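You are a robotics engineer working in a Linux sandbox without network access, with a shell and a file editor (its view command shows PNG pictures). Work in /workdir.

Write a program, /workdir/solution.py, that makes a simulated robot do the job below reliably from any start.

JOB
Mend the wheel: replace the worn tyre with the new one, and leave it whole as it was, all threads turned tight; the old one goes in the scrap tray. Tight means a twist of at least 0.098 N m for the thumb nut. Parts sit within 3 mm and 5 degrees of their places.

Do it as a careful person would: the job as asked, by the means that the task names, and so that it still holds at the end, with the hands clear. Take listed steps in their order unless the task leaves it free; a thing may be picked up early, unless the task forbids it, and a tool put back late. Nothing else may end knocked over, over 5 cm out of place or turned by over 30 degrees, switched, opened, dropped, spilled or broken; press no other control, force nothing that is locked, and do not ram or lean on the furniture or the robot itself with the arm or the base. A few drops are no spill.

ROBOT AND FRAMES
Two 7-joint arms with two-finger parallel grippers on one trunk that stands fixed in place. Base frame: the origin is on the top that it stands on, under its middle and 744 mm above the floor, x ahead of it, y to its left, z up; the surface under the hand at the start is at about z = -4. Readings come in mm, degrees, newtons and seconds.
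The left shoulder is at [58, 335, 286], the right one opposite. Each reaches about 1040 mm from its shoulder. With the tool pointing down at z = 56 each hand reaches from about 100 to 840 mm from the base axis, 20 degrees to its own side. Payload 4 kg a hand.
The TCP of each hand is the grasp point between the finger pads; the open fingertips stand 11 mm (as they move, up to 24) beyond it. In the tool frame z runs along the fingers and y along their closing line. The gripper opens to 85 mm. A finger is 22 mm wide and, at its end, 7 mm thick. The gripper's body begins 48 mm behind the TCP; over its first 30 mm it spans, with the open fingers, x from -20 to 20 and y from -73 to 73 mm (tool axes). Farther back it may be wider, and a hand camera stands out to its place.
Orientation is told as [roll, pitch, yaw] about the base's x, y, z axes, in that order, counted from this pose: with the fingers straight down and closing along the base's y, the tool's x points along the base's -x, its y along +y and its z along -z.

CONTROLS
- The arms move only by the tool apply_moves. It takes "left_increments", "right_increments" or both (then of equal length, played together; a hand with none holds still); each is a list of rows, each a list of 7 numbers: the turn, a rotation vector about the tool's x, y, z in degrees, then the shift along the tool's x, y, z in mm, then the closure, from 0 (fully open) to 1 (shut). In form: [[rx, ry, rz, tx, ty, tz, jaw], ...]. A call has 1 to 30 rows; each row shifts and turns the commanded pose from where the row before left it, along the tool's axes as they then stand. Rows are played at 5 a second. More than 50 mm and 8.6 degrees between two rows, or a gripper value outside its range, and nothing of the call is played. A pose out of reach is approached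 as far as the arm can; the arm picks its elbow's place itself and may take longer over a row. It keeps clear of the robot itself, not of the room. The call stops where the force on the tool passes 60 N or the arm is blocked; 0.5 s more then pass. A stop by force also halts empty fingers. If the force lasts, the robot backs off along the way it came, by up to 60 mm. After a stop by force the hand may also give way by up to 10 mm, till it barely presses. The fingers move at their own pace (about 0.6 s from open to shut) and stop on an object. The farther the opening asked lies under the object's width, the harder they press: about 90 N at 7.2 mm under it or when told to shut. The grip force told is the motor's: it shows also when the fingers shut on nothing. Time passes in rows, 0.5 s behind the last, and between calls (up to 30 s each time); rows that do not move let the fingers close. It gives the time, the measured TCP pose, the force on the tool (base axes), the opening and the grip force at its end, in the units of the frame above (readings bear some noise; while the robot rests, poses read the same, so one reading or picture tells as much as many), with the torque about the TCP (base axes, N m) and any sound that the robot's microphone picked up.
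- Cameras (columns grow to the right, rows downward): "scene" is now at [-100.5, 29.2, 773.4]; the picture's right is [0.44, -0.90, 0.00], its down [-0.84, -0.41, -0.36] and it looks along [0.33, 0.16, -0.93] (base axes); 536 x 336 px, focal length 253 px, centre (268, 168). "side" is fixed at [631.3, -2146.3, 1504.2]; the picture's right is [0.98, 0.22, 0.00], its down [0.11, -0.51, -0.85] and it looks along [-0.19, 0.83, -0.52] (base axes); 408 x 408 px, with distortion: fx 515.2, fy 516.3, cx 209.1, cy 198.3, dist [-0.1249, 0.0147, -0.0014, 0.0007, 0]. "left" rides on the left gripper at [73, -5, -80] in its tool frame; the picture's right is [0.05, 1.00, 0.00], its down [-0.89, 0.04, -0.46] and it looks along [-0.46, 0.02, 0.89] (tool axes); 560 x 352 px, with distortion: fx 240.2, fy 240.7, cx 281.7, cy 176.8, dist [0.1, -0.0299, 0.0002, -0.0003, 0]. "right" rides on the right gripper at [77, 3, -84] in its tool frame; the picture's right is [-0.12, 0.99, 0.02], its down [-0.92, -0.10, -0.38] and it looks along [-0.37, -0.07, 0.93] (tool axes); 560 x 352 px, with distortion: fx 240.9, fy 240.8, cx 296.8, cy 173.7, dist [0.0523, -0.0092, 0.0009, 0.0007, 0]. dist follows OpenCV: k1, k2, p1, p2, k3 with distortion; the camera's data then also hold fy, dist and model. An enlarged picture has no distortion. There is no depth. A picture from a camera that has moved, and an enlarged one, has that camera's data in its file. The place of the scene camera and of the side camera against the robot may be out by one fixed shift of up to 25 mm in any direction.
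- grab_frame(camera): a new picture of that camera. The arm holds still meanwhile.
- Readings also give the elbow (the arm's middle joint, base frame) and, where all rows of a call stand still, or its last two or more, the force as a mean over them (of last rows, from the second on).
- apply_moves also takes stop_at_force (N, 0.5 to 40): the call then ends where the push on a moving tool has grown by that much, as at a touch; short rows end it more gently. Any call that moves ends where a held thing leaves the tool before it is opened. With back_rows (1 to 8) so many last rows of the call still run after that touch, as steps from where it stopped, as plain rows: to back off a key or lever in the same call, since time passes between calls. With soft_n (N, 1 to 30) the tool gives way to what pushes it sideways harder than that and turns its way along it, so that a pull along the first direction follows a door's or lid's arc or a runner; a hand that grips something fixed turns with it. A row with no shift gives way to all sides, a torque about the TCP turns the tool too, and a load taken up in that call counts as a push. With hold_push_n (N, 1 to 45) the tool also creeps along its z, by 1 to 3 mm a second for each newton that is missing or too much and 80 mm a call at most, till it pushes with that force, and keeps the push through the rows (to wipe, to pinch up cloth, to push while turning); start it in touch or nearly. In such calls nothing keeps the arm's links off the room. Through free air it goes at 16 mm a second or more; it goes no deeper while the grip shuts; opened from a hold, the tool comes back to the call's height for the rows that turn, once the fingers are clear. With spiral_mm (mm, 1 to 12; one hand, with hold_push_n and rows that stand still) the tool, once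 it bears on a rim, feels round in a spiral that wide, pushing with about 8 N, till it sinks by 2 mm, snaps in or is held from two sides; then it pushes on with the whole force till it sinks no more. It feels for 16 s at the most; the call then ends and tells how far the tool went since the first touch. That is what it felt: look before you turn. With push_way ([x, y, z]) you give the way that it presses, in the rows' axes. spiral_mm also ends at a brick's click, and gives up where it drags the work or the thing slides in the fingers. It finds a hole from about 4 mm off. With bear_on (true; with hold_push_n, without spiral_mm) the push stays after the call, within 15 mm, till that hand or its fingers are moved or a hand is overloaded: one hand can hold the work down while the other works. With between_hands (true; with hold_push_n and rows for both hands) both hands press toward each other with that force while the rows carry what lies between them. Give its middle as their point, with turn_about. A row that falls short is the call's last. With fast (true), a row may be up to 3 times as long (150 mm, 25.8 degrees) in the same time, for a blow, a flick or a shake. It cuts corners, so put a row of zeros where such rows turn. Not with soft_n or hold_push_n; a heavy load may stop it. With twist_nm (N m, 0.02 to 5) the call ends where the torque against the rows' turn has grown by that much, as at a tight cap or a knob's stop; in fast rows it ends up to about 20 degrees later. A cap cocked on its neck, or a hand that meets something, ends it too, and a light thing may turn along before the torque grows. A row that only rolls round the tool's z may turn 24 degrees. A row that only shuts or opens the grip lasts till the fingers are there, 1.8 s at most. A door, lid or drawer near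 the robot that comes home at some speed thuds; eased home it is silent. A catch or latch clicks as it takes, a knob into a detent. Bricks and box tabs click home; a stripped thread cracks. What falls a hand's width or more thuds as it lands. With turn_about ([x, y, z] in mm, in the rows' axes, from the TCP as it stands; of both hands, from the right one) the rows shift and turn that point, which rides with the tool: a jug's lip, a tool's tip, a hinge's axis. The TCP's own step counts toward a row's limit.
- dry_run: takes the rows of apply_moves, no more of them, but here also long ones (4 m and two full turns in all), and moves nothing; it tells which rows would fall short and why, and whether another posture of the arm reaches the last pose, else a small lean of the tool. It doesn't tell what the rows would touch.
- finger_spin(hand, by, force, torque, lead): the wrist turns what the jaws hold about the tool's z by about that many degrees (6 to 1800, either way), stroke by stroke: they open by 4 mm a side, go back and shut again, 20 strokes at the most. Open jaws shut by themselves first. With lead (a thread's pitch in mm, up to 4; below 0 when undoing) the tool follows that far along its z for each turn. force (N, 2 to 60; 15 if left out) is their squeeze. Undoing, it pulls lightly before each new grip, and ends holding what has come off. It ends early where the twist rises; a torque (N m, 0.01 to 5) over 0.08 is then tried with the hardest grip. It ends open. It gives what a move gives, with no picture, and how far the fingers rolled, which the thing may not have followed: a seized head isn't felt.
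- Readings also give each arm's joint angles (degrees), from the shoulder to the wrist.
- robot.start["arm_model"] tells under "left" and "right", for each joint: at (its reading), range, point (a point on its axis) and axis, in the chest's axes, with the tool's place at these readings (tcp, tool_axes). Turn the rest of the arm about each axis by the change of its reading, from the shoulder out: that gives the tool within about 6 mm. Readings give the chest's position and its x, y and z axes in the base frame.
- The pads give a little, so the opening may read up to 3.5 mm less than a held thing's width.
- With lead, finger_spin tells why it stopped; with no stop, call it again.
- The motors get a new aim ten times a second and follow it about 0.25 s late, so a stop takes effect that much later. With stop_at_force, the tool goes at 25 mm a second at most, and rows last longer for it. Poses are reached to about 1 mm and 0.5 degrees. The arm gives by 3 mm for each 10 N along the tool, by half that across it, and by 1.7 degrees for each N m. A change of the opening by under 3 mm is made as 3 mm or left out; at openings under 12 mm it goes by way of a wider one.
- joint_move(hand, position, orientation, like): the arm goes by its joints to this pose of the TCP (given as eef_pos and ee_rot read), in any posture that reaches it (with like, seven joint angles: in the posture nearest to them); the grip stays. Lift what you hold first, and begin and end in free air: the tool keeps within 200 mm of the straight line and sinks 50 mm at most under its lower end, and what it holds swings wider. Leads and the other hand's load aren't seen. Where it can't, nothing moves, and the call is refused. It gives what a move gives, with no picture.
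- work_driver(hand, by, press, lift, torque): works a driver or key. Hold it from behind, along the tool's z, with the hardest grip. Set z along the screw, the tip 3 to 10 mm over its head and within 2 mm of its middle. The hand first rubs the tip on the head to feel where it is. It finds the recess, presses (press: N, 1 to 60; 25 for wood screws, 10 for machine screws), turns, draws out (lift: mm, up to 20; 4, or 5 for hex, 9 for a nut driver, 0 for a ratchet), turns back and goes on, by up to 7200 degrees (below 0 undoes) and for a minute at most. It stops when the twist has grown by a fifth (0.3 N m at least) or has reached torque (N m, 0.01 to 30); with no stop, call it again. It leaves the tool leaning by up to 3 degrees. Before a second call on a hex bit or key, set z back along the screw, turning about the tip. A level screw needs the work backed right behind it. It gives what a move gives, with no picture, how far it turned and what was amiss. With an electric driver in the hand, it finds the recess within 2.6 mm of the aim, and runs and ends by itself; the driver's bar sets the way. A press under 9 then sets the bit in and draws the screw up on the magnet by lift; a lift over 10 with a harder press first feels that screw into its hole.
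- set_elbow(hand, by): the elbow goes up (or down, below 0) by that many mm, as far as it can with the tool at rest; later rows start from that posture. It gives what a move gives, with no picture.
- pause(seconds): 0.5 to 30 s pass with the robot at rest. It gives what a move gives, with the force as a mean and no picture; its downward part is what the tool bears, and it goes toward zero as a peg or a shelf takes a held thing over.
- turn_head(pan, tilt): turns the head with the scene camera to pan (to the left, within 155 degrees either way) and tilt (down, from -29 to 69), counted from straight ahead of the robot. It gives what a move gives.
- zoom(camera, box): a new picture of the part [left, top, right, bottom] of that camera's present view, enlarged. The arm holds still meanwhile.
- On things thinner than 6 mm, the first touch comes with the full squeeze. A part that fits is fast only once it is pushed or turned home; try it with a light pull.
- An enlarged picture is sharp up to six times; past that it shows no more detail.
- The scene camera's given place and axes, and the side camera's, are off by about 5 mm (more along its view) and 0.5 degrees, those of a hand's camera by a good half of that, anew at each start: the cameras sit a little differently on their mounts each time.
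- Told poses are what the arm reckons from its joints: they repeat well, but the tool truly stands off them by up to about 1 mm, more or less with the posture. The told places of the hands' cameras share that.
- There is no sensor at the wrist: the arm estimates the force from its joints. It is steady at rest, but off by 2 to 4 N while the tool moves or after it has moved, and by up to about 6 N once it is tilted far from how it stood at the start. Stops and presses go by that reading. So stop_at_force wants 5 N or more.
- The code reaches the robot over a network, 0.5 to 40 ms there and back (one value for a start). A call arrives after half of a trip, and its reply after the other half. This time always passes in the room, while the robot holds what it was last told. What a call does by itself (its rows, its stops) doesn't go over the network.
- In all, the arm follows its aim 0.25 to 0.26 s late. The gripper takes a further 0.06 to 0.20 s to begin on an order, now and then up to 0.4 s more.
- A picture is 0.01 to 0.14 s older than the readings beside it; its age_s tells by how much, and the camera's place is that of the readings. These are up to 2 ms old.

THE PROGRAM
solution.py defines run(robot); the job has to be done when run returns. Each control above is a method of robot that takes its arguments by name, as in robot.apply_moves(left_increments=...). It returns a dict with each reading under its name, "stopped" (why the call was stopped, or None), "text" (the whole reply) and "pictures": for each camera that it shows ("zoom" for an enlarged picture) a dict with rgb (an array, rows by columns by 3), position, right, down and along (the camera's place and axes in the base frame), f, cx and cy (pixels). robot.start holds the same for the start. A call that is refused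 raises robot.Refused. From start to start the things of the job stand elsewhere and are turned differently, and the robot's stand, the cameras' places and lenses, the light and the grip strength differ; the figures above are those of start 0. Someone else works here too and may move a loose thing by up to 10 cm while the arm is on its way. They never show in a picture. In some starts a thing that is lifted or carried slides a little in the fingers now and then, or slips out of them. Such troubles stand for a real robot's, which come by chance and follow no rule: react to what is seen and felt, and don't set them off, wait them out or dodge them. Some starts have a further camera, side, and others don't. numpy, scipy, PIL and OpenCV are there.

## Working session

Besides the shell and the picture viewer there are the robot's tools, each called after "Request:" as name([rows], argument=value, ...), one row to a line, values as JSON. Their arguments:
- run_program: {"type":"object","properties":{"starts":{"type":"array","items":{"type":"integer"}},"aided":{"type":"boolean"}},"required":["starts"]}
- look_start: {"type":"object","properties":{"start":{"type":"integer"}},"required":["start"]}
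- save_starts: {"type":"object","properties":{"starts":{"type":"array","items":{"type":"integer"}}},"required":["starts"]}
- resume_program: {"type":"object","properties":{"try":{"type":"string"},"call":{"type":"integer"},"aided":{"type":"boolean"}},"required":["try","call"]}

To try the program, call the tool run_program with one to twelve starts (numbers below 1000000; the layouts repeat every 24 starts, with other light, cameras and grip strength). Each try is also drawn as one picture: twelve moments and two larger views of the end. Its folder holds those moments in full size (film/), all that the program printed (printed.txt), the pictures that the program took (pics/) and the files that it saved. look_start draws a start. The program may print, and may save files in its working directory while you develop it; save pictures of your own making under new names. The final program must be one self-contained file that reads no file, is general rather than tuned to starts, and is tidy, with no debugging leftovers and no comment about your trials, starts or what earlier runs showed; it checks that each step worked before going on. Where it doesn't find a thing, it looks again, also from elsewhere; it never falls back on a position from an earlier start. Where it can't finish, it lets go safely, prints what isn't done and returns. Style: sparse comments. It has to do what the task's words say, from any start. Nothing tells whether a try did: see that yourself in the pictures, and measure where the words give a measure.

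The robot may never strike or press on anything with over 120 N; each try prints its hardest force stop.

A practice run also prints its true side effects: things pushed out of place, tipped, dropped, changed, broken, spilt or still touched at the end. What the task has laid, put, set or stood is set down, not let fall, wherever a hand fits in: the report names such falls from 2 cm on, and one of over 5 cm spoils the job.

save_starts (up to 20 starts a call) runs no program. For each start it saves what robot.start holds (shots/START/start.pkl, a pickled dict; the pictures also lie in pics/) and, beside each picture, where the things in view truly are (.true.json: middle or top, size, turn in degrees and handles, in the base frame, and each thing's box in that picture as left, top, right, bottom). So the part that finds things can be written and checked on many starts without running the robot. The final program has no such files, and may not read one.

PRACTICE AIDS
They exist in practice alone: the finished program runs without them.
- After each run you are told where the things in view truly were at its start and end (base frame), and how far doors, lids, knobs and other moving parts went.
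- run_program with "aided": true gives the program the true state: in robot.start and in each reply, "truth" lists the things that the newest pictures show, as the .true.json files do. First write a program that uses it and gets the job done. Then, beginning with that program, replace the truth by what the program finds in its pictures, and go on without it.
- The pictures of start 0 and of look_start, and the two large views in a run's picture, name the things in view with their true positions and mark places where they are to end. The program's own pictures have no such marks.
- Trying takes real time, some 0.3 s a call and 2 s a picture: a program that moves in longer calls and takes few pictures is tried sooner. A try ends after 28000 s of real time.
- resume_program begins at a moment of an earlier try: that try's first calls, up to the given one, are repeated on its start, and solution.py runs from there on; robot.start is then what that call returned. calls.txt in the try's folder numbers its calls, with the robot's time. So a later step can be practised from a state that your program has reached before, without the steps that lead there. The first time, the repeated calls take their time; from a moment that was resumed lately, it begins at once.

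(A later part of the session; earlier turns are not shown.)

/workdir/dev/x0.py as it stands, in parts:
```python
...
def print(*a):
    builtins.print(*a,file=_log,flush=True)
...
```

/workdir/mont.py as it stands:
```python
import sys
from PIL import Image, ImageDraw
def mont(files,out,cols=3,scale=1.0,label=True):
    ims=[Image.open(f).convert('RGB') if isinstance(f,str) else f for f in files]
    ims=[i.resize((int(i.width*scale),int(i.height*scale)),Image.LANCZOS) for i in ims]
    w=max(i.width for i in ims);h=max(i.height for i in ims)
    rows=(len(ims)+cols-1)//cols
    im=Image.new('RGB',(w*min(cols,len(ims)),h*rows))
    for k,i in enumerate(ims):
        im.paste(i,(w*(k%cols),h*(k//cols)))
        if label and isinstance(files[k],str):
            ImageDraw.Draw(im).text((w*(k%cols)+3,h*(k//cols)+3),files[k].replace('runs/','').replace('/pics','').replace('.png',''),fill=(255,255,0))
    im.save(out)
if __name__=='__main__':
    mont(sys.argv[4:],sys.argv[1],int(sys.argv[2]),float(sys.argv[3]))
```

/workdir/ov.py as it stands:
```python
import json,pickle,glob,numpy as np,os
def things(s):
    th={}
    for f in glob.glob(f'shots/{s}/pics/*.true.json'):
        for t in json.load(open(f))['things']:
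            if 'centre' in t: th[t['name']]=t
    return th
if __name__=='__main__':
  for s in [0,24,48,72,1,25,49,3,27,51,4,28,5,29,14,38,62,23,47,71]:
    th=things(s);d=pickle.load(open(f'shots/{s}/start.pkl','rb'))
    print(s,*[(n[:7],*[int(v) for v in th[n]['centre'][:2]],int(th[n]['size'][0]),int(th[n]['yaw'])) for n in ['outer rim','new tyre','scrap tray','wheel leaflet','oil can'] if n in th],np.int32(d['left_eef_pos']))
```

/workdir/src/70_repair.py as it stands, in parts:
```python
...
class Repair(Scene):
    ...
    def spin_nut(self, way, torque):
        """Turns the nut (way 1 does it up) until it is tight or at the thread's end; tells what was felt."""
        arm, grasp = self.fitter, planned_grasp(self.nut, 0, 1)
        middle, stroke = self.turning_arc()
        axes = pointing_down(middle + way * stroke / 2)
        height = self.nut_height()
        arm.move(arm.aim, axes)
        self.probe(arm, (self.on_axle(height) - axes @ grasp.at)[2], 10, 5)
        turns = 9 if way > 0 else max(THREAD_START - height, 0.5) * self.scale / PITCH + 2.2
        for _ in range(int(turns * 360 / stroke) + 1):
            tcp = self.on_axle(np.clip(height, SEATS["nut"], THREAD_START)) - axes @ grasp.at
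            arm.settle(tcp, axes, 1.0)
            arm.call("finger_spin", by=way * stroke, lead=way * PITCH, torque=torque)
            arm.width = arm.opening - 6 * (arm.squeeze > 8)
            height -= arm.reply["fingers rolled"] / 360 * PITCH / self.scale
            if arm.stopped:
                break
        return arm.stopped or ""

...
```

```bash
cd /workdir && cp solution.py keep/solution_056.py && ls runs/056_start5016 && grep -n 'twist_nm' runs/056_start5016/calls.txt | cut -c1-400 | head; for d in runs/056_*; do echo $d $(grep -ci 'thud' $d/calls.txt) $(grep -ci 'left the\|slip' $d/calls.txt); done; tail -3 runs/056_start5016/calls.txt | cut -c1-300; cat runs/056_start5016/printed.txt
```

```text
calls.txt
film
film.png
pics
printed.txt
solution.py
runs/056_start5016 0 0
runs/056_start5017 0 0
runs/056_start5018 0 0
runs/056_start5019 0 0
runs/056_start5020 0 0
runs/056_start5021 0 0
runs/056_start5022 0 0
runs/056_start5023 0 0
runs/056_start5024 0 0
runs/056_start5025 0 0
runs/056_start5026 0 0
runs/056_start5027 0 0
494 1089.1 s apply_moves
495 1089.8 s apply_moves
496 1094.5 s apply_moves
The wheel is mended and the worn tyre is in the scrap tray.
```

View /workdir/runs/056_start5021/film.png

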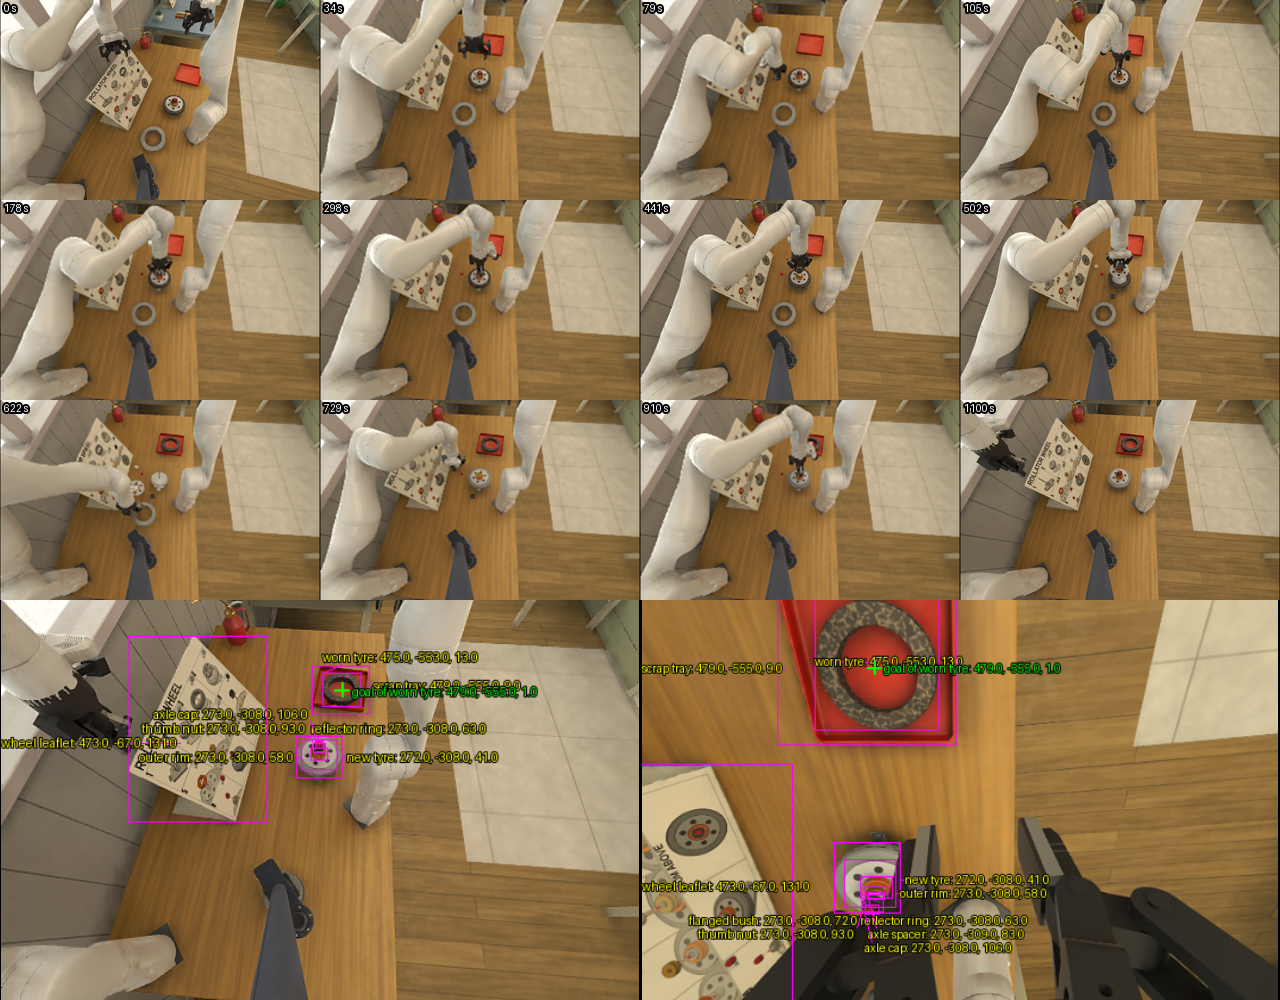

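Request:
run_program(starts=[5028,5029,5030,5031,5032,5033,5034,5035,5036,5037,5038,5039], aided=false)

```text
start 5028: the program ran to its end; ended at 1027 s after 491 calls; force stops 0; side effects: none; picture: runs/057_start5028/film.png
truly, at the start (base frame, mm): new tyre middle [160.0, 81.0, 9.0], turned 68.0 degrees; outer rim middle [161.0, -167.0, 60.0], turned -93.0 degrees; reflector ring middle [161.0, -167.0, 65.0], turned -93.0 degrees; thumb nut middle [161.0, -167.0, 98.0], turned -93.0 degrees; axle cap middle [161.0, -167.0, 111.0], turned -93.0 degrees; worn tyre middle [161.0, -167.0, 43.0], turned -93.0 degrees; wheel leaflet middle [455.0, -118.0, 129.0], turned -94.0 degrees; oil can middle [538.0, -646.0, 87.0], turned -128.0 degrees; scrap tray middle [179.0, -516.0, 9.0], turned -95.0 degrees
truly, at the end (base frame, mm): new tyre middle [160.0, -168.0, 43.0], turned 67.0 degrees; outer rim middle [161.0, -168.0, 60.0], turned -94.0 degrees; reflector ring middle [160.0, -167.0, 65.0], turned -94.0 degrees; flanged bush middle [161.0, -168.0, 75.0], turned -94.0 degrees; axle spacer middle [160.0, -167.0, 87.0], turned -93.0 degrees; thumb nut middle [161.0, -167.0, 98.0], turned -173.0 degrees; axle cap middle [161.0, -167.0, 111.0], turned -95.0 degrees; worn tyre middle [176.0, -522.0, 13.0], turned -92.0 degrees; scrap tray top [179.0, -516.0, 0.0], turned -95.0 degrees; oil can middle [538.0, -646.0, 87.0], turned -128.0 degrees; scrap tray middle [179.0, -516.0, 9.0], turned -95.0 degrees
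The wheel is mended and the worn tyre is in the scrap tray.

start 5029: the program ran to its end; ended at 1046 s after 495 calls; force stops 0; side effects: none; picture: runs/057_start5029/film.png
truly, at the start (base frame, mm): new tyre middle [149.0, 158.0, 12.0], turned 23.0 degrees; outer rim middle [171.0, -48.0, 60.0], turned -83.0 degrees; reflector ring middle [171.0, -48.0, 65.0], turned -83.0 degrees; thumb nut middle [171.0, -48.0, 96.0], turned -83.0 degrees; axle cap middle [171.0, -48.0, 109.0], turned -83.0 degrees; worn tyre middle [171.0, -48.0, 44.0], turned -83.0 degrees; scrap tray top [269.0, -346.0, 3.0], turned -29.0 degrees; wheel leaflet middle [509.0, 59.0, 143.0], turned -80.0 degrees; oil can middle [577.0, -487.0, 98.0], turned -78.0 degrees; scrap tray middle [269.0, -346.0, 11.0], turned -29.0 degrees
truly, at the end (base frame, mm): new tyre middle [172.0, -47.0, 44.0], turned 23.0 degrees; outer rim middle [171.0, -47.0, 60.0], turned -83.0 degrees; reflector ring middle [172.0, -47.0, 65.0], turned -83.0 degrees; flanged bush middle [171.0, -47.0, 75.0], turned -83.0 degrees; axle spacer middle [171.0, -48.0, 86.0], turned -83.0 degrees; thumb nut middle [171.0, -48.0, 96.0], turned -152.0 degrees; axle cap middle [171.0, -48.0, 109.0], turned -83.0 degrees; worn tyre middle [274.0, -342.0, 15.0], turned -128.0 degrees; scrap tray top [268.0, -346.0, 3.0], turned -29.0 degrees; oil can middle [577.0, -487.0, 98.0], turned -78.0 degrees; scrap tray middle [268.0, -346.0, 11.0], turned -29.0 degrees
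The wheel is mended and the worn tyre is in the scrap tray.

start 5030: the program ran to its end; ended at 1055 s after 485 calls; force stops 0; side effects: none; picture: runs/057_start5030/film.png
truly, at the start (base frame, mm): new tyre middle [65.0, 489.0, 5.0], turned -110.0 degrees; outer rim middle [142.0, 95.0, 55.0], turned 89.0 degrees; reflector ring middle [142.0, 95.0, 61.0], turned 89.0 degrees; thumb nut middle [142.0, 95.0, 93.0], turned 89.0 degrees; axle cap middle [142.0, 95.0, 106.0], turned 89.0 degrees; worn tyre middle [142.0, 95.0, 38.0], turned 89.0 degrees; scrap tray top [237.0, -110.0, -4.0], turned 81.0 degrees; scrap tray middle [237.0, -110.0, 4.0], turned 81.0 degrees
truly, at the end (base frame, mm): inner rim middle [141.0, 95.0, 29.0], turned 95.0 degrees; new tyre middle [141.0, 95.0, 38.0], turned 172.0 degrees; outer rim middle [141.0, 95.0, 55.0], turned 89.0 degrees; reflector ring middle [141.0, 95.0, 61.0], turned 89.0 degrees; flanged bush middle [141.0, 95.0, 71.0], turned 89.0 degrees; axle spacer middle [142.0, 96.0, 82.0], turned 89.0 degrees; thumb nut middle [142.0, 95.0, 93.0], turned -67.0 degrees; axle cap middle [142.0, 95.0, 106.0], turned 89.0 degrees; worn tyre middle [237.0, -114.0, 9.0], turned 95.0 degrees; scrap tray top [237.0, -110.0, -4.0], turned 80.0 degrees
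The wheel is mended and the worn tyre is in the scrap tray.

start 5031: the program ran to its end; ended at 1021 s after 487 calls; force stops 0; side effects: none; picture: runs/057_start5031/film.png
truly, at the start (base frame, mm): new tyre middle [245.0, -182.0, 11.0], turned 2.0 degrees; outer rim middle [199.0, 221.0, 59.0], turned -96.0 degrees; reflector ring middle [199.0, 221.0, 64.0], turned -96.0 degrees; thumb nut middle [199.0, 221.0, 94.0], turned -96.0 degrees; worn tyre middle [199.0, 221.0, 43.0], turned -96.0 degrees; scrap tray top [212.0, 572.0, 3.0], turned -122.0 degrees; wheel leaflet middle [450.0, 188.0, 136.0], turned -107.0 degrees; scrap tray middle [212.0, 572.0, 11.0], turned -122.0 degrees
truly, at the end (base frame, mm): new tyre middle [198.0, 221.0, 43.0], turned -13.0 degrees; outer rim middle [199.0, 221.0, 59.0], turned -96.0 degrees; reflector ring middle [199.0, 221.0, 64.0], turned -96.0 degrees; flanged bush middle [199.0, 221.0, 73.0], turned -96.0 degrees; axle spacer middle [199.0, 221.0, 85.0], turned -95.0 degrees; thumb nut middle [199.0, 221.0, 94.0], turned 119.0 degrees; axle cap middle [199.0, 221.0, 107.0], turned -95.0 degrees; worn tyre middle [210.0, 570.0, 15.0], turned -98.0 degrees; scrap tray top [212.0, 572.0, 3.0], turned -122.0 degrees; oil can middle [498.0, -351.0, 86.0], turned -88.0 degrees; scrap tray middle [212.0, 572.0, 11.0], turned -122.0 degrees
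The wheel is mended and the worn tyre is in the scrap tray.

start 5032: the program ran to its end; ended at 1139 s after 532 calls; force stops 0; side effects: none; picture: runs/057_start5032/film.png
truly, at the start (base frame, mm): new tyre middle [212.0, 512.0, 4.0], turned -152.0 degrees; outer rim middle [195.0, 205.0, 53.0], turned -96.0 degrees; reflector ring middle [195.0, 205.0, 58.0], turned -96.0 degrees; flanged bush middle [195.0, 205.0, 68.0], turned -96.0 degrees; thumb nut middle [195.0, 205.0, 89.0], turned -96.0 degrees; axle cap middle [195.0, 205.0, 102.0], turned -96.0 degrees; worn tyre middle [195.0, 205.0, 36.0], turned -96.0 degrees; scrap tray top [177.0, -16.0, -5.0], turned -107.0 degrees; wheel leaflet middle [472.0, 142.0, 122.0], turned -89.0 degrees; scrap tray middle [177.0, -16.0, 4.0], turned -107.0 degrees
truly, at the end (base frame, mm): inner rim middle [195.0, 205.0, 27.0], turned -97.0 degrees; new tyre middle [196.0, 206.0, 36.0], turned 97.0 degrees; outer rim middle [195.0, 205.0, 53.0], turned -118.0 degrees; reflector ring middle [195.0, 205.0, 58.0], turned -118.0 degrees; flanged bush middle [195.0, 205.0, 68.0], turned -118.0 degrees; axle spacer middle [195.0, 205.0, 79.0], turned -102.0 degrees; thumb nut middle [195.0, 205.0, 89.0], turned 137.0 degrees; axle cap middle [195.0, 205.0, 102.0], turned -96.0 degrees; worn tyre middle [187.0, -12.0, 8.0], turned -111.0 degrees; scrap tray top [177.0, -15.0, -5.0], turned -107.0 degrees; oil can middle [554.0, -376.0, 78.0], turned -68.0 degrees
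The wheel is mended and the worn tyre is in the scrap tray.

start 5033: the program ran to its end; ended at 1120 s after 539 calls; force stops 0; side effects: none; picture: runs/057_start5033/film.png
truly, at the start (base frame, mm): new tyre middle [167.0, 109.0, 11.0], turned 79.0 degrees; outer rim middle [66.0, -181.0, 62.0], turned -95.0 degrees; reflector ring middle [66.0, -181.0, 68.0], turned -95.0 degrees; thumb nut middle [66.0, -181.0, 100.0], turned 70.0 degrees; axle cap middle [66.0, -181.0, 113.0], turned -95.0 degrees; worn tyre middle [66.0, -181.0, 45.0], turned -95.0 degrees; wheel leaflet middle [406.0, -225.0, 136.0], turned -87.0 degrees; oil can middle [432.0, -680.0, 94.0], turned -80.0 degrees; scrap tray middle [108.0, -566.0, 11.0], turned -137.0 degrees
truly, at the end (base frame, mm): new tyre middle [65.0, -181.0, 45.0], turned 153.0 degrees; outer rim middle [66.0, -181.0, 62.0], turned -95.0 degrees; reflector ring middle [66.0, -181.0, 68.0], turned -95.0 degrees; flanged bush middle [66.0, -181.0, 77.0], turned -95.0 degrees; axle spacer middle [65.0, -182.0, 89.0], turned -97.0 degrees; thumb nut middle [66.0, -181.0, 100.0], turned -84.0 degrees; axle cap middle [66.0, -181.0, 113.0], turned -96.0 degrees; worn tyre middle [110.0, -563.0, 15.0], turned 172.0 degrees; scrap tray top [108.0, -566.0, 2.0], turned -137.0 degrees; oil can middle [432.0, -680.0, 94.0], turned -80.0 degrees; scrap tray middle [108.0, -566.0, 11.0], turned -137.0 degrees
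The wheel is mended and the worn tyre is in the scrap tray.

start 5034: the program ran to its end; ended at 1100 s after 522 calls; force stops 0; side effects: none; picture: runs/057_start5034/film.png
truly, at the start (base frame, mm): outer rim middle [154.0, 189.0, 59.0], turned -85.0 degrees; reflector ring middle [154.0, 189.0, 64.0], turned -85.0 degrees; flanged bush middle [154.0, 189.0, 73.0], turned -85.0 degrees; thumb nut middle [154.0, 189.0, 95.0], turned -85.0 degrees; axle cap middle [154.0, 189.0, 108.0], turned -85.0 degrees; worn tyre middle [154.0, 189.0, 42.0], turned -85.0 degrees; scrap tray top [263.0, -192.0, 1.0], turned -73.0 degrees; wheel leaflet middle [476.0, 243.0, 128.0], turned -75.0 degrees; scrap tray middle [263.0, -192.0, 9.0], turned -73.0 degrees; oil can middle [578.0, -256.0, 85.0], turned -82.0 degrees
truly, at the end (base frame, mm): inner rim middle [154.0, 189.0, 33.0], turned -85.0 degrees; new tyre middle [153.0, 190.0, 42.0], turned -136.0 degrees; outer rim middle [154.0, 189.0, 59.0], turned -89.0 degrees; reflector ring middle [153.0, 189.0, 64.0], turned -89.0 degrees; flanged bush middle [154.0, 189.0, 73.0], turned -89.0 degrees; axle spacer middle [154.0, 190.0, 85.0], turned -109.0 degrees; thumb nut middle [154.0, 189.0, 95.0], turned -152.0 degrees; axle cap middle [154.0, 189.0, 108.0], turned -85.0 degrees; worn tyre middle [263.0, -190.0, 13.0], turned -78.0 degrees; scrap tray top [263.0, -192.0, 1.0], turned -73.0 degrees; oil can middle [578.0, -256.0, 85.0], turned -82.0 degrees; scrap tray middle [263.0, -192.0, 9.0], turned -73.0 degrees
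The wheel is mended and the worn tyre is in the scrap tray.

start 5035: the program ran to its end; ended at 1078 s after 496 calls; force stops 0; side effects: none; picture: runs/057_start5035/film.png
truly, at the start (base frame, mm): new tyre middle [190.0, 508.0, 6.0], turned 86.0 degrees; outer rim middle [144.0, 159.0, 56.0], turned -87.0 degrees; reflector ring middle [144.0, 159.0, 61.0], turned -87.0 degrees; thumb nut middle [144.0, 159.0, 93.0], turned -87.0 degrees; axle cap middle [144.0, 159.0, 106.0], turned -87.0 degrees; worn tyre middle [144.0, 159.0, 39.0], turned -87.0 degrees; scrap tray top [268.0, -119.0, -3.0], turned -40.0 degrees; wheel leaflet middle [466.0, 300.0, 121.0], turned -92.0 degrees; scrap tray middle [268.0, -119.0, 6.0], turned -40.0 degrees
truly, at the end (base frame, mm): inner rim middle [143.0, 159.0, 30.0], turned -88.0 degrees; new tyre middle [143.0, 159.0, 39.0], turned 26.0 degrees; outer rim middle [144.0, 159.0, 56.0], turned -87.0 degrees; reflector ring middle [144.0, 159.0, 61.0], turned -87.0 degrees; flanged bush middle [144.0, 159.0, 71.0], turned -87.0 degrees; axle spacer middle [143.0, 158.0, 83.0], turned -87.0 degrees; thumb nut middle [144.0, 159.0, 93.0], turned 167.0 degrees; axle cap middle [144.0, 159.0, 106.0], turned -88.0 degrees; worn tyre middle [266.0, -119.0, 10.0], turned -57.0 degrees; scrap tray top [268.0, -119.0, -3.0], turned -40.0 degrees; oil can middle [492.0, -300.0, 82.0], turned -125.0 degrees
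The wheel is mended and the worn tyre is in the scrap tray.

start 5036: the program ran to its end; ended at 1052 s after 498 calls; force stops 0; side effects: none; picture: runs/057_start5036/film.png
truly, at the start (base frame, mm): new tyre middle [157.0, -474.0, 4.0], turned -177.0 degrees; outer rim middle [177.0, -202.0, 53.0], turned -90.0 degrees; reflector ring middle [177.0, -202.0, 58.0], turned -90.0 degrees; flanged bush middle [177.0, -202.0, 68.0], turned -90.0 degrees; thumb nut middle [177.0, -202.0, 89.0], turned -90.0 degrees; axle cap middle [177.0, -202.0, 102.0], turned -90.0 degrees; worn tyre middle [177.0, -202.0, 36.0], turned -90.0 degrees; scrap tray top [194.0, 104.0, -4.0], turned -62.0 degrees; wheel leaflet middle [518.0, -163.0, 134.0], turned -84.0 degrees; oil can middle [530.0, -691.0, 79.0], turned -91.0 degrees
truly, at the end (base frame, mm): new tyre middle [176.0, -202.0, 36.0], turned -178.0 degrees; outer rim middle [177.0, -201.0, 53.0], turned -90.0 degrees; reflector ring middle [177.0, -201.0, 58.0], turned -90.0 degrees; flanged bush middle [177.0, -201.0, 68.0], turned -90.0 degrees; axle spacer middle [177.0, -201.0, 79.0], turned -90.0 degrees; thumb nut middle [177.0, -202.0, 89.0], turned -164.0 degrees; axle cap middle [177.0, -202.0, 102.0], turned -90.0 degrees; worn tyre middle [193.0, 105.0, 8.0], turned -142.0 degrees; scrap tray top [194.0, 104.0, -4.0], turned -62.0 degrees; oil can middle [530.0, -691.0, 79.0], turned -91.0 degrees
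The wheel is mended and the worn tyre is in the scrap tray.

start 5037: the program ran to its end; ended at 1062 s after 531 calls; force stops 0; side effects: none; picture: runs/057_start5037/film.png
truly, at the start (base frame, mm): new tyre middle [216.0, -14.0, 8.0], turned -138.0 degrees; outer rim middle [147.0, -189.0, 58.0], turned -95.0 degrees; reflector ring middle [147.0, -189.0, 63.0], turned -95.0 degrees; flanged bush middle [147.0, -189.0, 73.0], turned -95.0 degrees; thumb nut middle [147.0, -189.0, 96.0], turned 70.0 degrees; axle cap middle [147.0, -189.0, 108.0], turned -95.0 degrees; worn tyre middle [147.0, -189.0, 41.0], turned -95.0 degrees; oil can middle [443.0, -710.0, 93.0], turned -123.0 degrees; wheel leaflet middle [494.0, -272.0, 129.0], turned -92.0 degrees; scrap tray middle [192.0, -557.0, 7.0], turned -151.0 degrees
truly, at the end (base frame, mm): new tyre middle [147.0, -190.0, 41.0], turned -138.0 degrees; outer rim middle [147.0, -189.0, 58.0], turned -95.0 degrees; reflector ring middle [147.0, -189.0, 63.0], turned -95.0 degrees; flanged bush middle [147.0, -189.0, 73.0], turned -95.0 degrees; axle spacer middle [148.0, -189.0, 85.0], turned -110.0 degrees; thumb nut middle [147.0, -189.0, 95.0], turned 25.0 degrees; axle cap middle [147.0, -189.0, 108.0], turned -95.0 degrees; worn tyre middle [195.0, -562.0, 12.0], turned -102.0 degrees; scrap tray top [192.0, -557.0, -1.0], turned -151.0 degrees; oil can middle [443.0, -710.0, 93.0], turned -123.0 degrees; scrap tray middle [192.0, -557.0, 7.0], turned -151.0 degrees
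The wheel is mended and the worn tyre is in the scrap tray.

start 5038: the program ran to its end; ended at 1047 s after 498 calls; force stops 0; side effects: none; picture: runs/057_start5038/film.png
truly, at the start (base frame, mm): new tyre middle [85.0, -515.0, 10.0], turned 98.0 degrees; outer rim middle [121.0, -156.0, 60.0], turned -96.0 degrees; reflector ring middle [121.0, -156.0, 65.0], turned -96.0 degrees; thumb nut middle [121.0, -156.0, 97.0], turned 108.0 degrees; axle cap middle [121.0, -156.0, 110.0], turned -96.0 degrees; worn tyre middle [121.0, -156.0, 43.0], turned -96.0 degrees; scrap tray top [216.0, 103.0, 2.0], turned -149.0 degrees; wheel leaflet middle [411.0, -275.0, 133.0], turned -93.0 degrees; oil can middle [408.0, -703.0, 98.0], turned -153.0 degrees
truly, at the end (base frame, mm): new tyre middle [120.0, -156.0, 43.0], turned 174.0 degrees; outer rim middle [121.0, -156.0, 60.0], turned -97.0 degrees; reflector ring middle [121.0, -156.0, 65.0], turned -97.0 degrees; flanged bush middle [121.0, -156.0, 75.0], turned -96.0 degrees; axle spacer middle [121.0, -156.0, 86.0], turned -97.0 degrees; thumb nut middle [121.0, -156.0, 96.0], turned -38.0 degrees; axle cap middle [121.0, -156.0, 109.0], turned -96.0 degrees; worn tyre middle [214.0, 102.0, 14.0], turned -111.0 degrees; scrap tray top [216.0, 103.0, 2.0], turned -149.0 degrees; oil can middle [408.0, -703.0, 98.0], turned -153.0 degrees
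The wheel is mended and the worn tyre is in the scrap tray.

start 5039: the program ran to its end; ended at 1830 s after 731 calls; force stops 0; side effects: none; picture: runs/057_start5039/film.png
truly, at the start (base frame, mm): new tyre middle [466.0, 481.0, 6.0], turned -124.0 degrees; outer rim middle [192.0, 222.0, 54.0], turned -96.0 degrees; reflector ring middle [192.0, 222.0, 60.0], turned -96.0 degrees; flanged bush middle [192.0, 222.0, 69.0], turned -96.0 degrees; thumb nut middle [192.0, 222.0, 90.0], turned -96.0 degrees; worn tyre middle [192.0, 222.0, 38.0], turned -96.0 degrees; scrap tray top [180.0, -43.0, -2.0], turned -106.0 degrees; wheel leaflet middle [439.0, 111.0, 126.0], turned -93.0 degrees; scrap tray middle [180.0, -43.0, 6.0], turned -106.0 degrees
truly, at the end (base frame, mm): new tyre middle [193.0, 222.0, 38.0], turned -155.0 degrees; outer rim middle [192.0, 222.0, 54.0], turned -96.0 degrees; reflector ring middle [192.0, 222.0, 60.0], turned -97.0 degrees; flanged bush middle [192.0, 222.0, 69.0], turned -96.0 degrees; axle spacer middle [192.0, 223.0, 80.0], turned -98.0 degrees; thumb nut middle [192.0, 222.0, 90.0], turned -134.0 degrees; axle cap middle [192.0, 222.0, 103.0], turned -95.0 degrees; worn tyre middle [174.0, -56.0, 10.0], turned -118.0 degrees; scrap tray top [180.0, -43.0, -2.0], turned -106.0 degrees; oil can middle [515.0, -306.0, 89.0], turned -160.0 degrees
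The wheel is mended and the worn tyre is in the scrap tray.
```

View /workdir/runs/057_start5039/film.png

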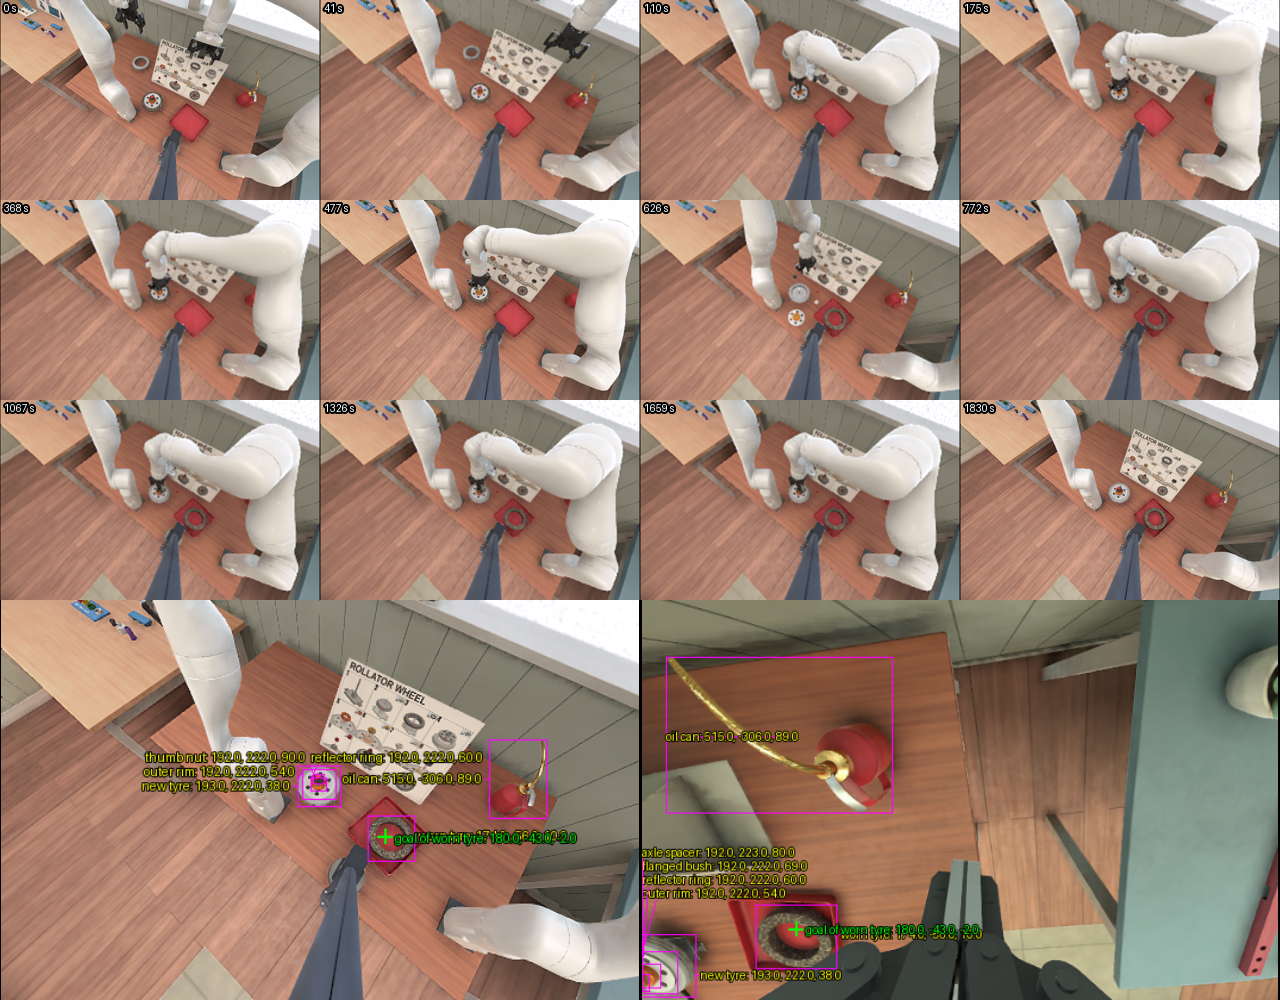

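```bash
cd /workdir && awk '{t=$2; if (t-p>12) print $0, "gap", t-p; p=t}' runs/057_start5039/calls.txt | head -60; ls runs/057_start5039/pics | wc -l; ls runs/057_start5039/pics | grep png | tr '\n' ' '; cat src/15_dev.py | head -80; cat lg.sh sm.sh
```

```text
140
000_left.png 000_right.png 000_scene.png 002_scene.png 004_scene.png 006_scene.png 008_scene.png 009_zoom.png 019_zoom.png 024_left.png 028_right.png 033_zoom.png 039_zoom.png 043_zoom.png 058_scene.png 075_zoom.png 085_scene.png 087_scene.png 090_zoom.png 103_zoom.png 200_scene.png 202_scene.png 205_zoom.png 215_zoom.png 227_scene.png 229_scene.png 232_zoom.png 243_zoom.png 253_scene.png 257_zoom.png 268_zoom.png 278_zoom.png 283_right.png 284_zoom.png 287_zoom.png 295_zoom.png 298_zoom.png 303_right.png 313_zoom.png 325_zoom.png 333_zoom.png 335_zoom.png 338_left.png 351_zoom.png 363_zoom.png 372_zoom.png 375_right.png 379_zoom.png 395_zoom.png 404_zoom.png 407_right.png 411_zoom.png 421_zoom.png 430_zoom.png 434_zoom.png 506_zoom.png 508_zoom.png 583_zoom.png 618_scene.png 621_zoom.png 631_right.png 635_zoom.png 649_zoom.png 659_zoom.png 663_zoom.png 740_zoom.png 751_right.png 755_zoom.png 765_zoom.png 774_zoom.png import pickle, time, sys  # dev
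_logf = None  # dev
_t0 = time.time()  # dev
def log(*a):  # dev
    global _logf  # dev
    if _logf is None: _logf = open("log.txt", "w")  # dev
    with np.printoptions(precision=1, suppress=True, linewidth=200):  # dev
        print(*[round(float(x), 2) if isinstance(x, (float, np.floating)) else x for x in a], file=_logf, flush=True)  # dev
def log_reply(arm):  # dev
    r = arm.reply  # dev
    extra = [l for l in r["text"].split("\n") if not l.startswith(("left_", "right_", "chest", "head", "t:")) and "joints allow" not in l]  # dev
    who = "<".join(sys._getframe(k).f_code.co_name for k in (3, 4, 5) if _depth() > k)  # dev
    log("   .", _calls[0], arm.side[0], r["t"], who, arm.tcp, round(yaw_of(arm.axes)), "F", arm.force, "op", arm.opening, arm.squeeze, "q", arm.joints.round().astype(int), "off", round(length(posture(arm.side, arm.tcp, arm.axes)[1] - arm.joint_points()[3])), *[e.replace("the force on the tool changed by as much as was asked; the commanded pose now lies on the row's line, as far along as the tool got", "TOUCH") for e in extra])  # dev
def _depth():  # dev
    f, n = sys._getframe(1), 0  # dev
    while f: f, n = f.f_back, n + 1  # dev
    return n  # dev
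_calls = [0]  # dev
_truth = {}  # dev
class Spy:  # dev
    def __init__(self, robot): self._r = robot; self.start = robot.start; self.Refused = robot.Refused; self.note(robot.start)  # dev
    def note(self, r):  # dev
        if r.get("pictures"): _truth.update({t["name"]: dict(t, call=_calls[0]) for t in r.get("truth") or [] if "centre" in t})  # dev
    def __getattr__(self, n):  # dev
        def f(**k):  # dev
            _calls[0] += 1  # dev
            r = getattr(self._r, n)(**k); self.note(r)  # dev
            return r  # dev
        return f  # dev
def dump(name, **k):  # dev
    for v in list(k.values()) + list(k.get("views", [])):  # dev
        if isinstance(v, View): v.blurred = {}  # dev
    def pack(v):  # dev
        if isinstance(v, View): return ("View", dict(v.__dict__, rgb=cv2.imencode(".png", v.rgb.astype(np.uint8))[1], open=cv2.imencode(".png", v.open)[1]))  # dev
        if isinstance(v, Pose): return ("Pose", v.__dict__)  # dev
        if isinstance(v, list): return [pack(x) for x in v]  # dev
        return v  # dev
    with open(f"d{_calls[0]:04d}_{name.replace(' ', '_')}.pkl", "wb") as f: pickle.dump({a: pack(b) for a, b in k.items()}, f)  # dev
def off(thing, pose=None):  # dev
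    t = _truth.get({"spacer": "axle spacer"}.get(thing.name, thing.name))  # dev
    if not t or t["call"] < _calls[0] - 1: return "-"  # dev
    p = pose or thing.pose  # dev
    c = p.place(UP * (15.5 * thing.shape.scale if thing.kind == "rim" else thing.shape.height / 2))  # dev
    return f"ERR{(c - t['centre']).round(1)} tilt {p.tilt():.1f}/{t.get('tilt')}"  # dev
def keep(what, view, thing, prior, seen):  # dev
    dump(what + "_" + thing.name, view=view, shape=thing.shape.__dict__, prior=prior, seen=seen, truth=dict(_truth))  # dev
def flat(o, memo):  # dev
    if isinstance(o, Spy): return ("@robot",)  # dev
    if type(o).__name__ in ("Repair", "Arm", "Thing", "Shape", "Pose", "View", "Bench", "Block", "Drum"):  # dev
        if id(o) in memo: return ("@ref", id(o))  # dev
        memo.add(id(o)); d = dict(o.__dict__)  # dev
        if isinstance(o, View): d.update(rgb=o.rgb.astype(np.uint8), blurred={})  # dev
        if isinstance(o, Arm): d.update(reply=None)  # dev
        return ("@obj", id(o), type(o).__name__, {k: flat(v, memo) for k, v in d.items()})  # dev
    if isinstance(o, (list, set)): return ("@" + type(o).__name__, [flat(v, memo) for v in o])  # dev
    return o  # dev
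def unflat(o, memo, robot):  # dev
    if not (isinstance(o, tuple) and o and isinstance(o[0], str) and o[0][0] == "@"): return o  # dev
    if o[0] == "@robot": return robot  # dev
    if o[0] == "@ref": return memo[o[1]]  # dev
    if o[0] != "@obj": return (list if o[0] == "@list" else set)(unflat(v, memo, robot) for v in o[1])  # dev
    x = memo[o[1]] = object.__new__(globals()[o[2]])  # dev
    x.__dict__.update({k: unflat(v, memo, robot) for k, v in o[3].items()})  # dev
    if o[2] == "View": x.rgb = x.rgb.astype(np.float32)  # dev
    return x  # dev
def save_state(repair, k):  # dev
    import gzip  # dev
    with gzip.open(f"state{k:02d}.pkl.gz", "wb", 1) as f: pickle.dump((k, _calls[0], flat(repair, set())), f)  # dev
def load_state(robot, path=None):  # dev
    import gzip, base64  # dev
    k, _calls[0], o = pickle.loads(gzip.decompress(open(path, "rb").read() if path else base64.b64decode(RESUME)))  # dev
    repair = unflat(o, {}, robot)  # dev
    return repair, repair.steps()[k:]  # dev
#!/bin/bash
# lg.sh RUN[_startS] [all]   events only, or all calls
for d in /workdir/runs/$(printf %03d ${1%%_*})_start${2:-*}; do echo "== ${d##*/}"
if [ -z "$3" ]; then grep -v '^   \. .*off [0-9]*\( fingers rolled.*strokes: [0-9]*\| stops so far: [0-9]*\)*$' $d/log.txt; else cat $d/log.txt; fi | sed -e 's/play<//; s/  */ /g; s/\[ /[/g; s/\.\([] ]\)/\1/g; s/ stops so far: [0-9]*//; s/hand out of reach, approached as far as the arm can/OOR/; s/stopped in row \([0-9]*\) ([a-z]* hand)/@\1/' | sed "${Q:-s/ q \[[^]]*\] off [0-9]*//}; s/<<genexpr>//" | cut -c1-${W:-200}; done
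#!/bin/bash
cd /workdir; for d in runs/$(printf %03d $1)_*; do echo "== ${d##*start} $(grep -hE 'TROUBLE|holding pose|^fallen|^awkward|cap proud|^snug|hub gap' $d/log.txt | grep -v '^   \.' | sed -E 's/^(fallen|awkward) ([a-z ]*).*/\1/; s/hub gap [0-9]*/gap/; s/TROUBLE the /!/' | uniq | cut -c1-70 | tr -s ' ' | tr '\n' ';') $(grep 'nut height' $d/log.txt | awk '{print $3}' | tr '\n' ' ') $(grep -o 'heard: .*' $d/log.txt | cut -c8-20 | awk '{print $1}' | tr '\n' ' ')"; done
```

```bash
cd /workdir && python3 - <<'E'
from PIL import Image, ImageDraw
d='runs/057_start5039/pics/'
names=['103','434','506','508','663','740']
ims=[Image.open(d+n+'_zoom.png').convert('RGB') for n in names]
print([i.size for i in ims])
W,H=520,327
o=Image.new('RGB',(W*3,H*2))
for k,(n,i) in enumerate(zip(names,ims)):
    i=i.resize((W,H)); ImageDraw.Draw(i).text((4,4),n,fill=(255,255,0)); o.paste(i,(k%3*W,k//3*H))
o.save('/tmp/nut5039.png')
E
awk '{print $4}' runs/057_start5039/calls.txt | uniq -c | awk '{printf "%s:%s ", $2,$1}' | sed 's/apply_moves/m/g; s/finger_spin/S/g' | cut -c1-6000
```

```text
[(560, 350), (560, 350), (560, 350), (560, 350), (560, 350), (560, 350)]
turn_head:1 grab_frame:1 turn_head:1 grab_frame:1 turn_head:1 grab_frame:1 turn_head:1 grab_frame:1 zoom:1 m:7 zoom:1 m:3 grab_frame:1 m:2 grab_frame:1 m:3 zoom:1 m:3 zoom:1 m:2 zoom:1 m:10 turn_head:1 grab_frame:1 m:2 set_elbow:1 m:10 zoom:1 m:7 turn_head:1 grab_frame:1 turn_head:1 grab_frame:1 m:2 zoom:1 m:10 zoom:1 m:3 S:1 m:1 S:1 m:1 S:1 m:1 S:1 m:1 S:1 m:3 S:1 m:3 S:1 m:1 S:1 m:1 S:1 m:1 S:1 m:3 S:1 m:2 S:1 m:1 S:1 m:2 S:1 m:2 S:1 m:1 S:1 m:1 S:1 m:1 S:1 m:1 S:1 m:1 S:1 m:1 S:1 m:1 S:1 m:2 S:1 m:1 S:1 m:2 S:1 m:1 S:1 m:1 S:1 m:2 S:1 m:1 S:1 m:4 turn_head:1 grab_frame:1 turn_head:1 grab_frame:1 m:2 zoom:1 m:9 zoom:1 m:9 turn_head:1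 grab_frame:1 turn_head:1 grab_frame:1 m:2 zoom:1 m:10 zoom:1 m:7 turn_head:1 grab_frame:1 m:3 zoom:1 m:10 zoom:1 m:8 zoom:1 m:4 grab_frame:1 zoom:1 m:2 zoom:1 m:7 zoom:1 m:2 zoom:1 m:2 set_elbow:1 grab_frame:1 m:3 set_elbow:1 m:5 zoom:1 m:10 zoom:1 m:7 zoom:1 m:1 zoom:1 m:2 grab_frame:1 m:4 set_elbow:1 m:6 zoom:1 m:9 set_elbow:1 m:1 zoom:1 m:7 zoom:1 m:2 grab_frame:1 m:3 zoom:1 m:13 set_elbow:1 m:1 zoom:1 m:7 zoom:1 m:2 grab_frame:1 m:3 zoom:1 m:9 zoom:1 m:8 zoom:1 m:3 zoom:1 m:3 S:1 m:1 S:1 m:1 S:1 m:1 S:1 m:1 S:1 m:1 S:1 m:1 S:1 m:1 S:1 m:2 S:1 m:1 S:1 m:1 S:1 m:1 S:1 m:1 S:1 m:1 S:1 m:1 S:1 m:1 S:1 m:1 S:1 m:1 S:1 m:1 S:1 m:1 S:1 m:1 S:1 m:2 S:1 m:1 S:1 m:1 S:1 m:1 S:1 m:1 S:1 m:1 S:1 m:1 S:1 m:4 zoom:1 m:1 zoom:1 m:3 S:1 m:1 S:1 m:2 S:1 m:2 S:1 m:1 S:1 m:1 S:1 m:3 S:1 m:1 S:1 m:1 S:1 m:3 S:1 m:1 S:1 m:2 S:1 m:1 S:1 m:1 S:1 m:3 S:1 m:1 S:1 m:1 S:1 m:2 S:1 m:3 S:1 m:1 S:1 m:1 S:1 m:1 S:1 m:1 S:1 m:10 zoom:1 m:4 S:1 m:1 S:1 m:1 S:1 m:1 S:1 m:1 S:1 m:1 S:1 m:2 S:1 m:1 S:1 m:1 S:1 m:2 S:1 m:1 S:1 m:4 turn_head:1 grab_frame:1 m:2 zoom:1 m:9 grab_frame:1 m:3 zoom:1 m:13 zoom:1 m:9 zoom:1 m:3 zoom:1 m:3 S:1 m:2 S:1 m:1 S:1 m:1 S:1 m:2 S:1 m:1 S:1 m:2 S:1 m:1 S:1 m:1 S:1 m:2 S:1 m:1 S:1 m:1 S:1 m:2 S:1 m:1 S:1 m:1 S:1 m:1 S:1 m:1 S:1 m:1 S:1 m:1 S:1 m:3 S:1 m:2 S:1 m:2 S:1 m:1 S:1 m:1 S:1 m:1 S:1 m:1 S:1 m:1 S:1 m:2 S:1 m:4 zoom:1 m:10 grab_frame:1 m:3 zoom:1 m:9 zoom:1 m:8 zoom:1 m:18 
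```

View /tmp/nut5039.png

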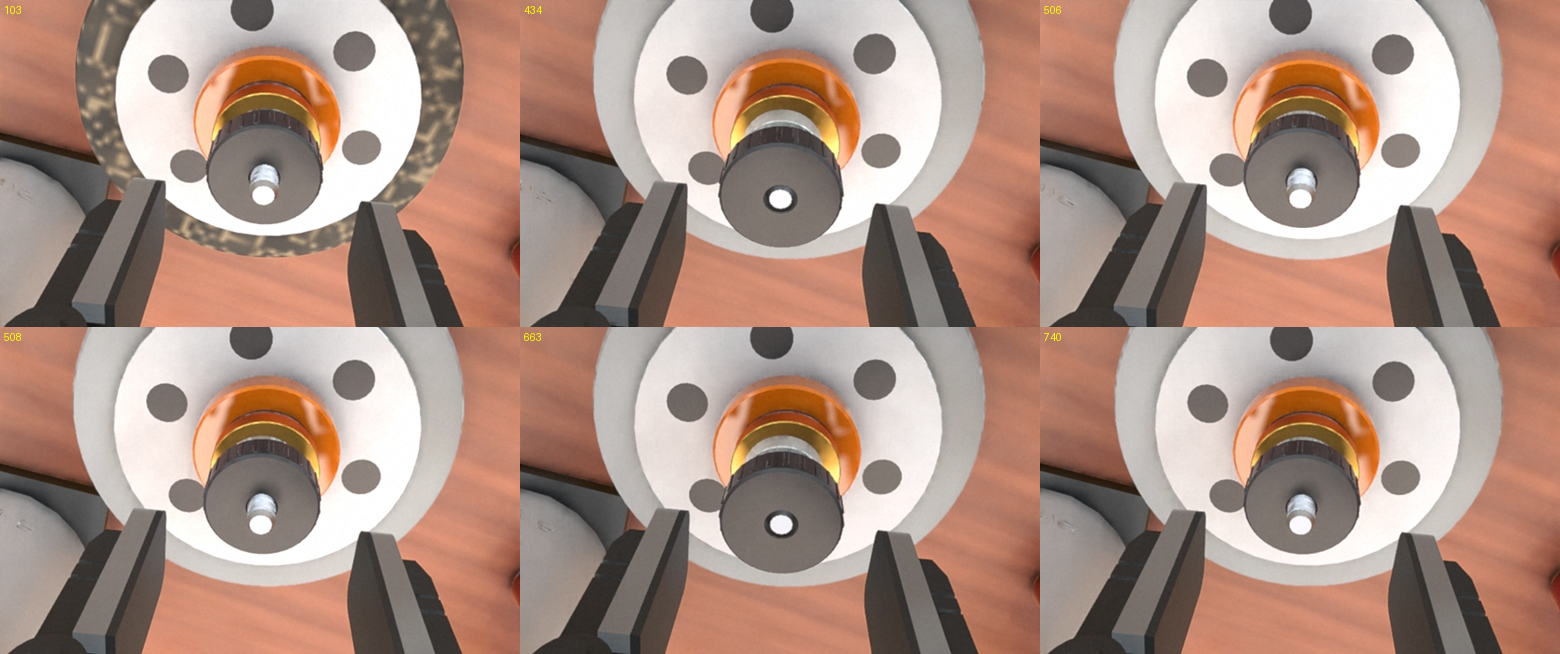

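```bash
cd /workdir && sed -n '/def nut_height/,/def clear_axle/p' src/70_repair.py; cat devlib.py; ls runs/055_start3013 | grep -i 'nut'; ls runs/*/d*height*.pkl 2>/dev/null | wc -l; cat runs/057_start5039/pics/506_zoom.json; df -h . | tail -1
```

```text
    def nut_height(self):
        """How high on the axle the nut is seen, counted from where it was first seen in its seat."""
        arm, shape, yaw = self.fitter, self.nut.shape, self.turning_arc()[0]
        arm.jaws(grip_width(self.nut) + 12)
        self.travel(arm, self.on_axle(AXLE_TIP + 12) + fingertip(40) * UP, yaw)
        view = arm.look(surroundings(shape, Pose(self.on_axle(67)), 14))
        seen = max((sight(view, shape, Pose(self.on_axle(height)), freedoms(0.5, 0.5, 1), 100)
                    for height in np.arange(SEATS["nut"], THREAD_START + 3, 2.0)), key=lambda pose: pose.support)
        keep("height", view, self.nut, self.nut.pose, seen)  # dev
        if seen.support < 0.4:
            self.nut.mounted = False
            raise Missed("the thumb nut is not on the axle")
        ray = seen.at - view.eye
        height = (view.eye[2] + ray[2] * ((self.hub - view.eye)[:2] @ ray[:2]) / (ray[:2] @ ray[:2]) - self.hub[2]) / self.scale
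        if self.nut_offset is None:
            self.nut_offset = np.clip(height - SEATS["nut"] - 0.4, -2.5, 3)
        self.nut.pose = Pose(self.on_axle(height - self.nut_offset))
        log("nut height", height - self.nut_offset, seen.support, off(self.nut), self.nut_offset)  # dev
        return height - self.nut_offset

    def clear_axle(self):
import glob,json,os,sys,pickle
import numpy as np
from PIL import Image
np.set_printoptions(precision=2,suppress=True,linewidth=170)
for _f in sorted(glob.glob('/workdir/src/*.py')):
    exec(compile(open(_f).read(),_f,'exec'))
from mont import mont
def load(f):
    p=json.load(open(f[:-3]+'json'));p['rgb']=np.array(Image.open(f).convert('RGB'));return p
def pics(run,pat='*'):
    return sorted(glob.glob(f'/workdir/runs/{run:03d}_*/pics/{pat}.png'),key=lambda f:(int(os.path.basename(f).split('_')[0]),f))
def draw(v,pts,k=2,col=(0,255,0),im=None):
    if im is None: im=cv2.resize(v.rgb.astype(np.uint8),None,fx=k,fy=k,interpolation=cv2.INTER_CUBIC)
    for u in v.project(pts).reshape(-1,2):
        x,y=np.round((u+.5)*k-.5).astype(int)
        if 0<=x<im.shape[1] and 0<=y<im.shape[0]: im[y,x]=col
    return im
SHOTS=sorted(int(os.path.basename(d)) for d in glob.glob('/workdir/shots/*'))
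from ov import things
def start(s): return pickle.load(open(f'/workdir/shots/{s}/start.pkl','rb'))
def log(*a):
    with np.printoptions(precision=1, suppress=True, linewidth=200):
        if VERBOSE: print(*[round(float(x), 2) if isinstance(x, (float, np.floating)) else x for x in a])
def log_reply(a): pass
VERBOSE=False
def undump(f):
    d=pickle.load(open(f,'rb'))
    for k,v in d.items():
        if isinstance(v,tuple) and v[0] in('View','Pose'):
            o=object.__new__(globals()[v[0]]);o.__dict__.update(v[1]);d[k]=o
            if v[0]=='View': o.rgb=cv2.imdecode(o.rgb,1).astype(np.float32);o.open=cv2.imdecode(o.open,0)
    if 'shape' in d: o=object.__new__(Shape);o.__dict__.update(d['shape']);d['shape']=o
    return d
def overlay(v,sh,p,label=''):
    im=v.rgb.astype(np.uint8).copy();im[v.open==0]//=2
    pts,px,n,_=outline(v,sh,p)
    if len(pts):
        o,f=nearest_edges(v,px,n,3)
        for u,ok in zip(px,f&(abs(o)<1)): cv2.circle(im,tuple(np.round(u).astype(int).tolist()),1,(0,255,0) if ok else (255,0,255),-1)
    cv2.putText(im,f'{label} {p.support:.2f}',(4,16),0,.5,(255,255,0),1);return Image.fromarray(im)
class Still:
    "a robot that only hands out a saved picture"
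    class Refused(Exception): pass
    def grab_frame(s,camera): return {'pictures':{camera:s.picture}}
def revive(run,step):
    rb=Still();return load_state(rb,f'/workdir/runs/{run}/state{step:02d}.pkl.gz')[0]
Shape.small=property(lambda s:s.radius<30,lambda s,v:None)
d0086_height_thumb_nut.pkl
d0168_grasp_thumb_nut.pkl
d0339_examine_thumb_nut.pkl
d0348_grasp_thumb_nut.pkl
d0358_examine_thumb_nut.pkl
d0362_height_thumb_nut.pkl
d0420_height_thumb_nut.pkl
304
{"position": [265.9, 237.9, 216.3], "right": [0.2699, -0.9627, -0.0199], "down": [-0.8931, -0.258, 0.3687], "along": [-0.3601, -0.0817, -0.9294], "f": 528.3, "cx": 287.5, "cy": 86.9, "age_s": 0.088}/dev/vda        252G  9.0G   73G  11% /
```

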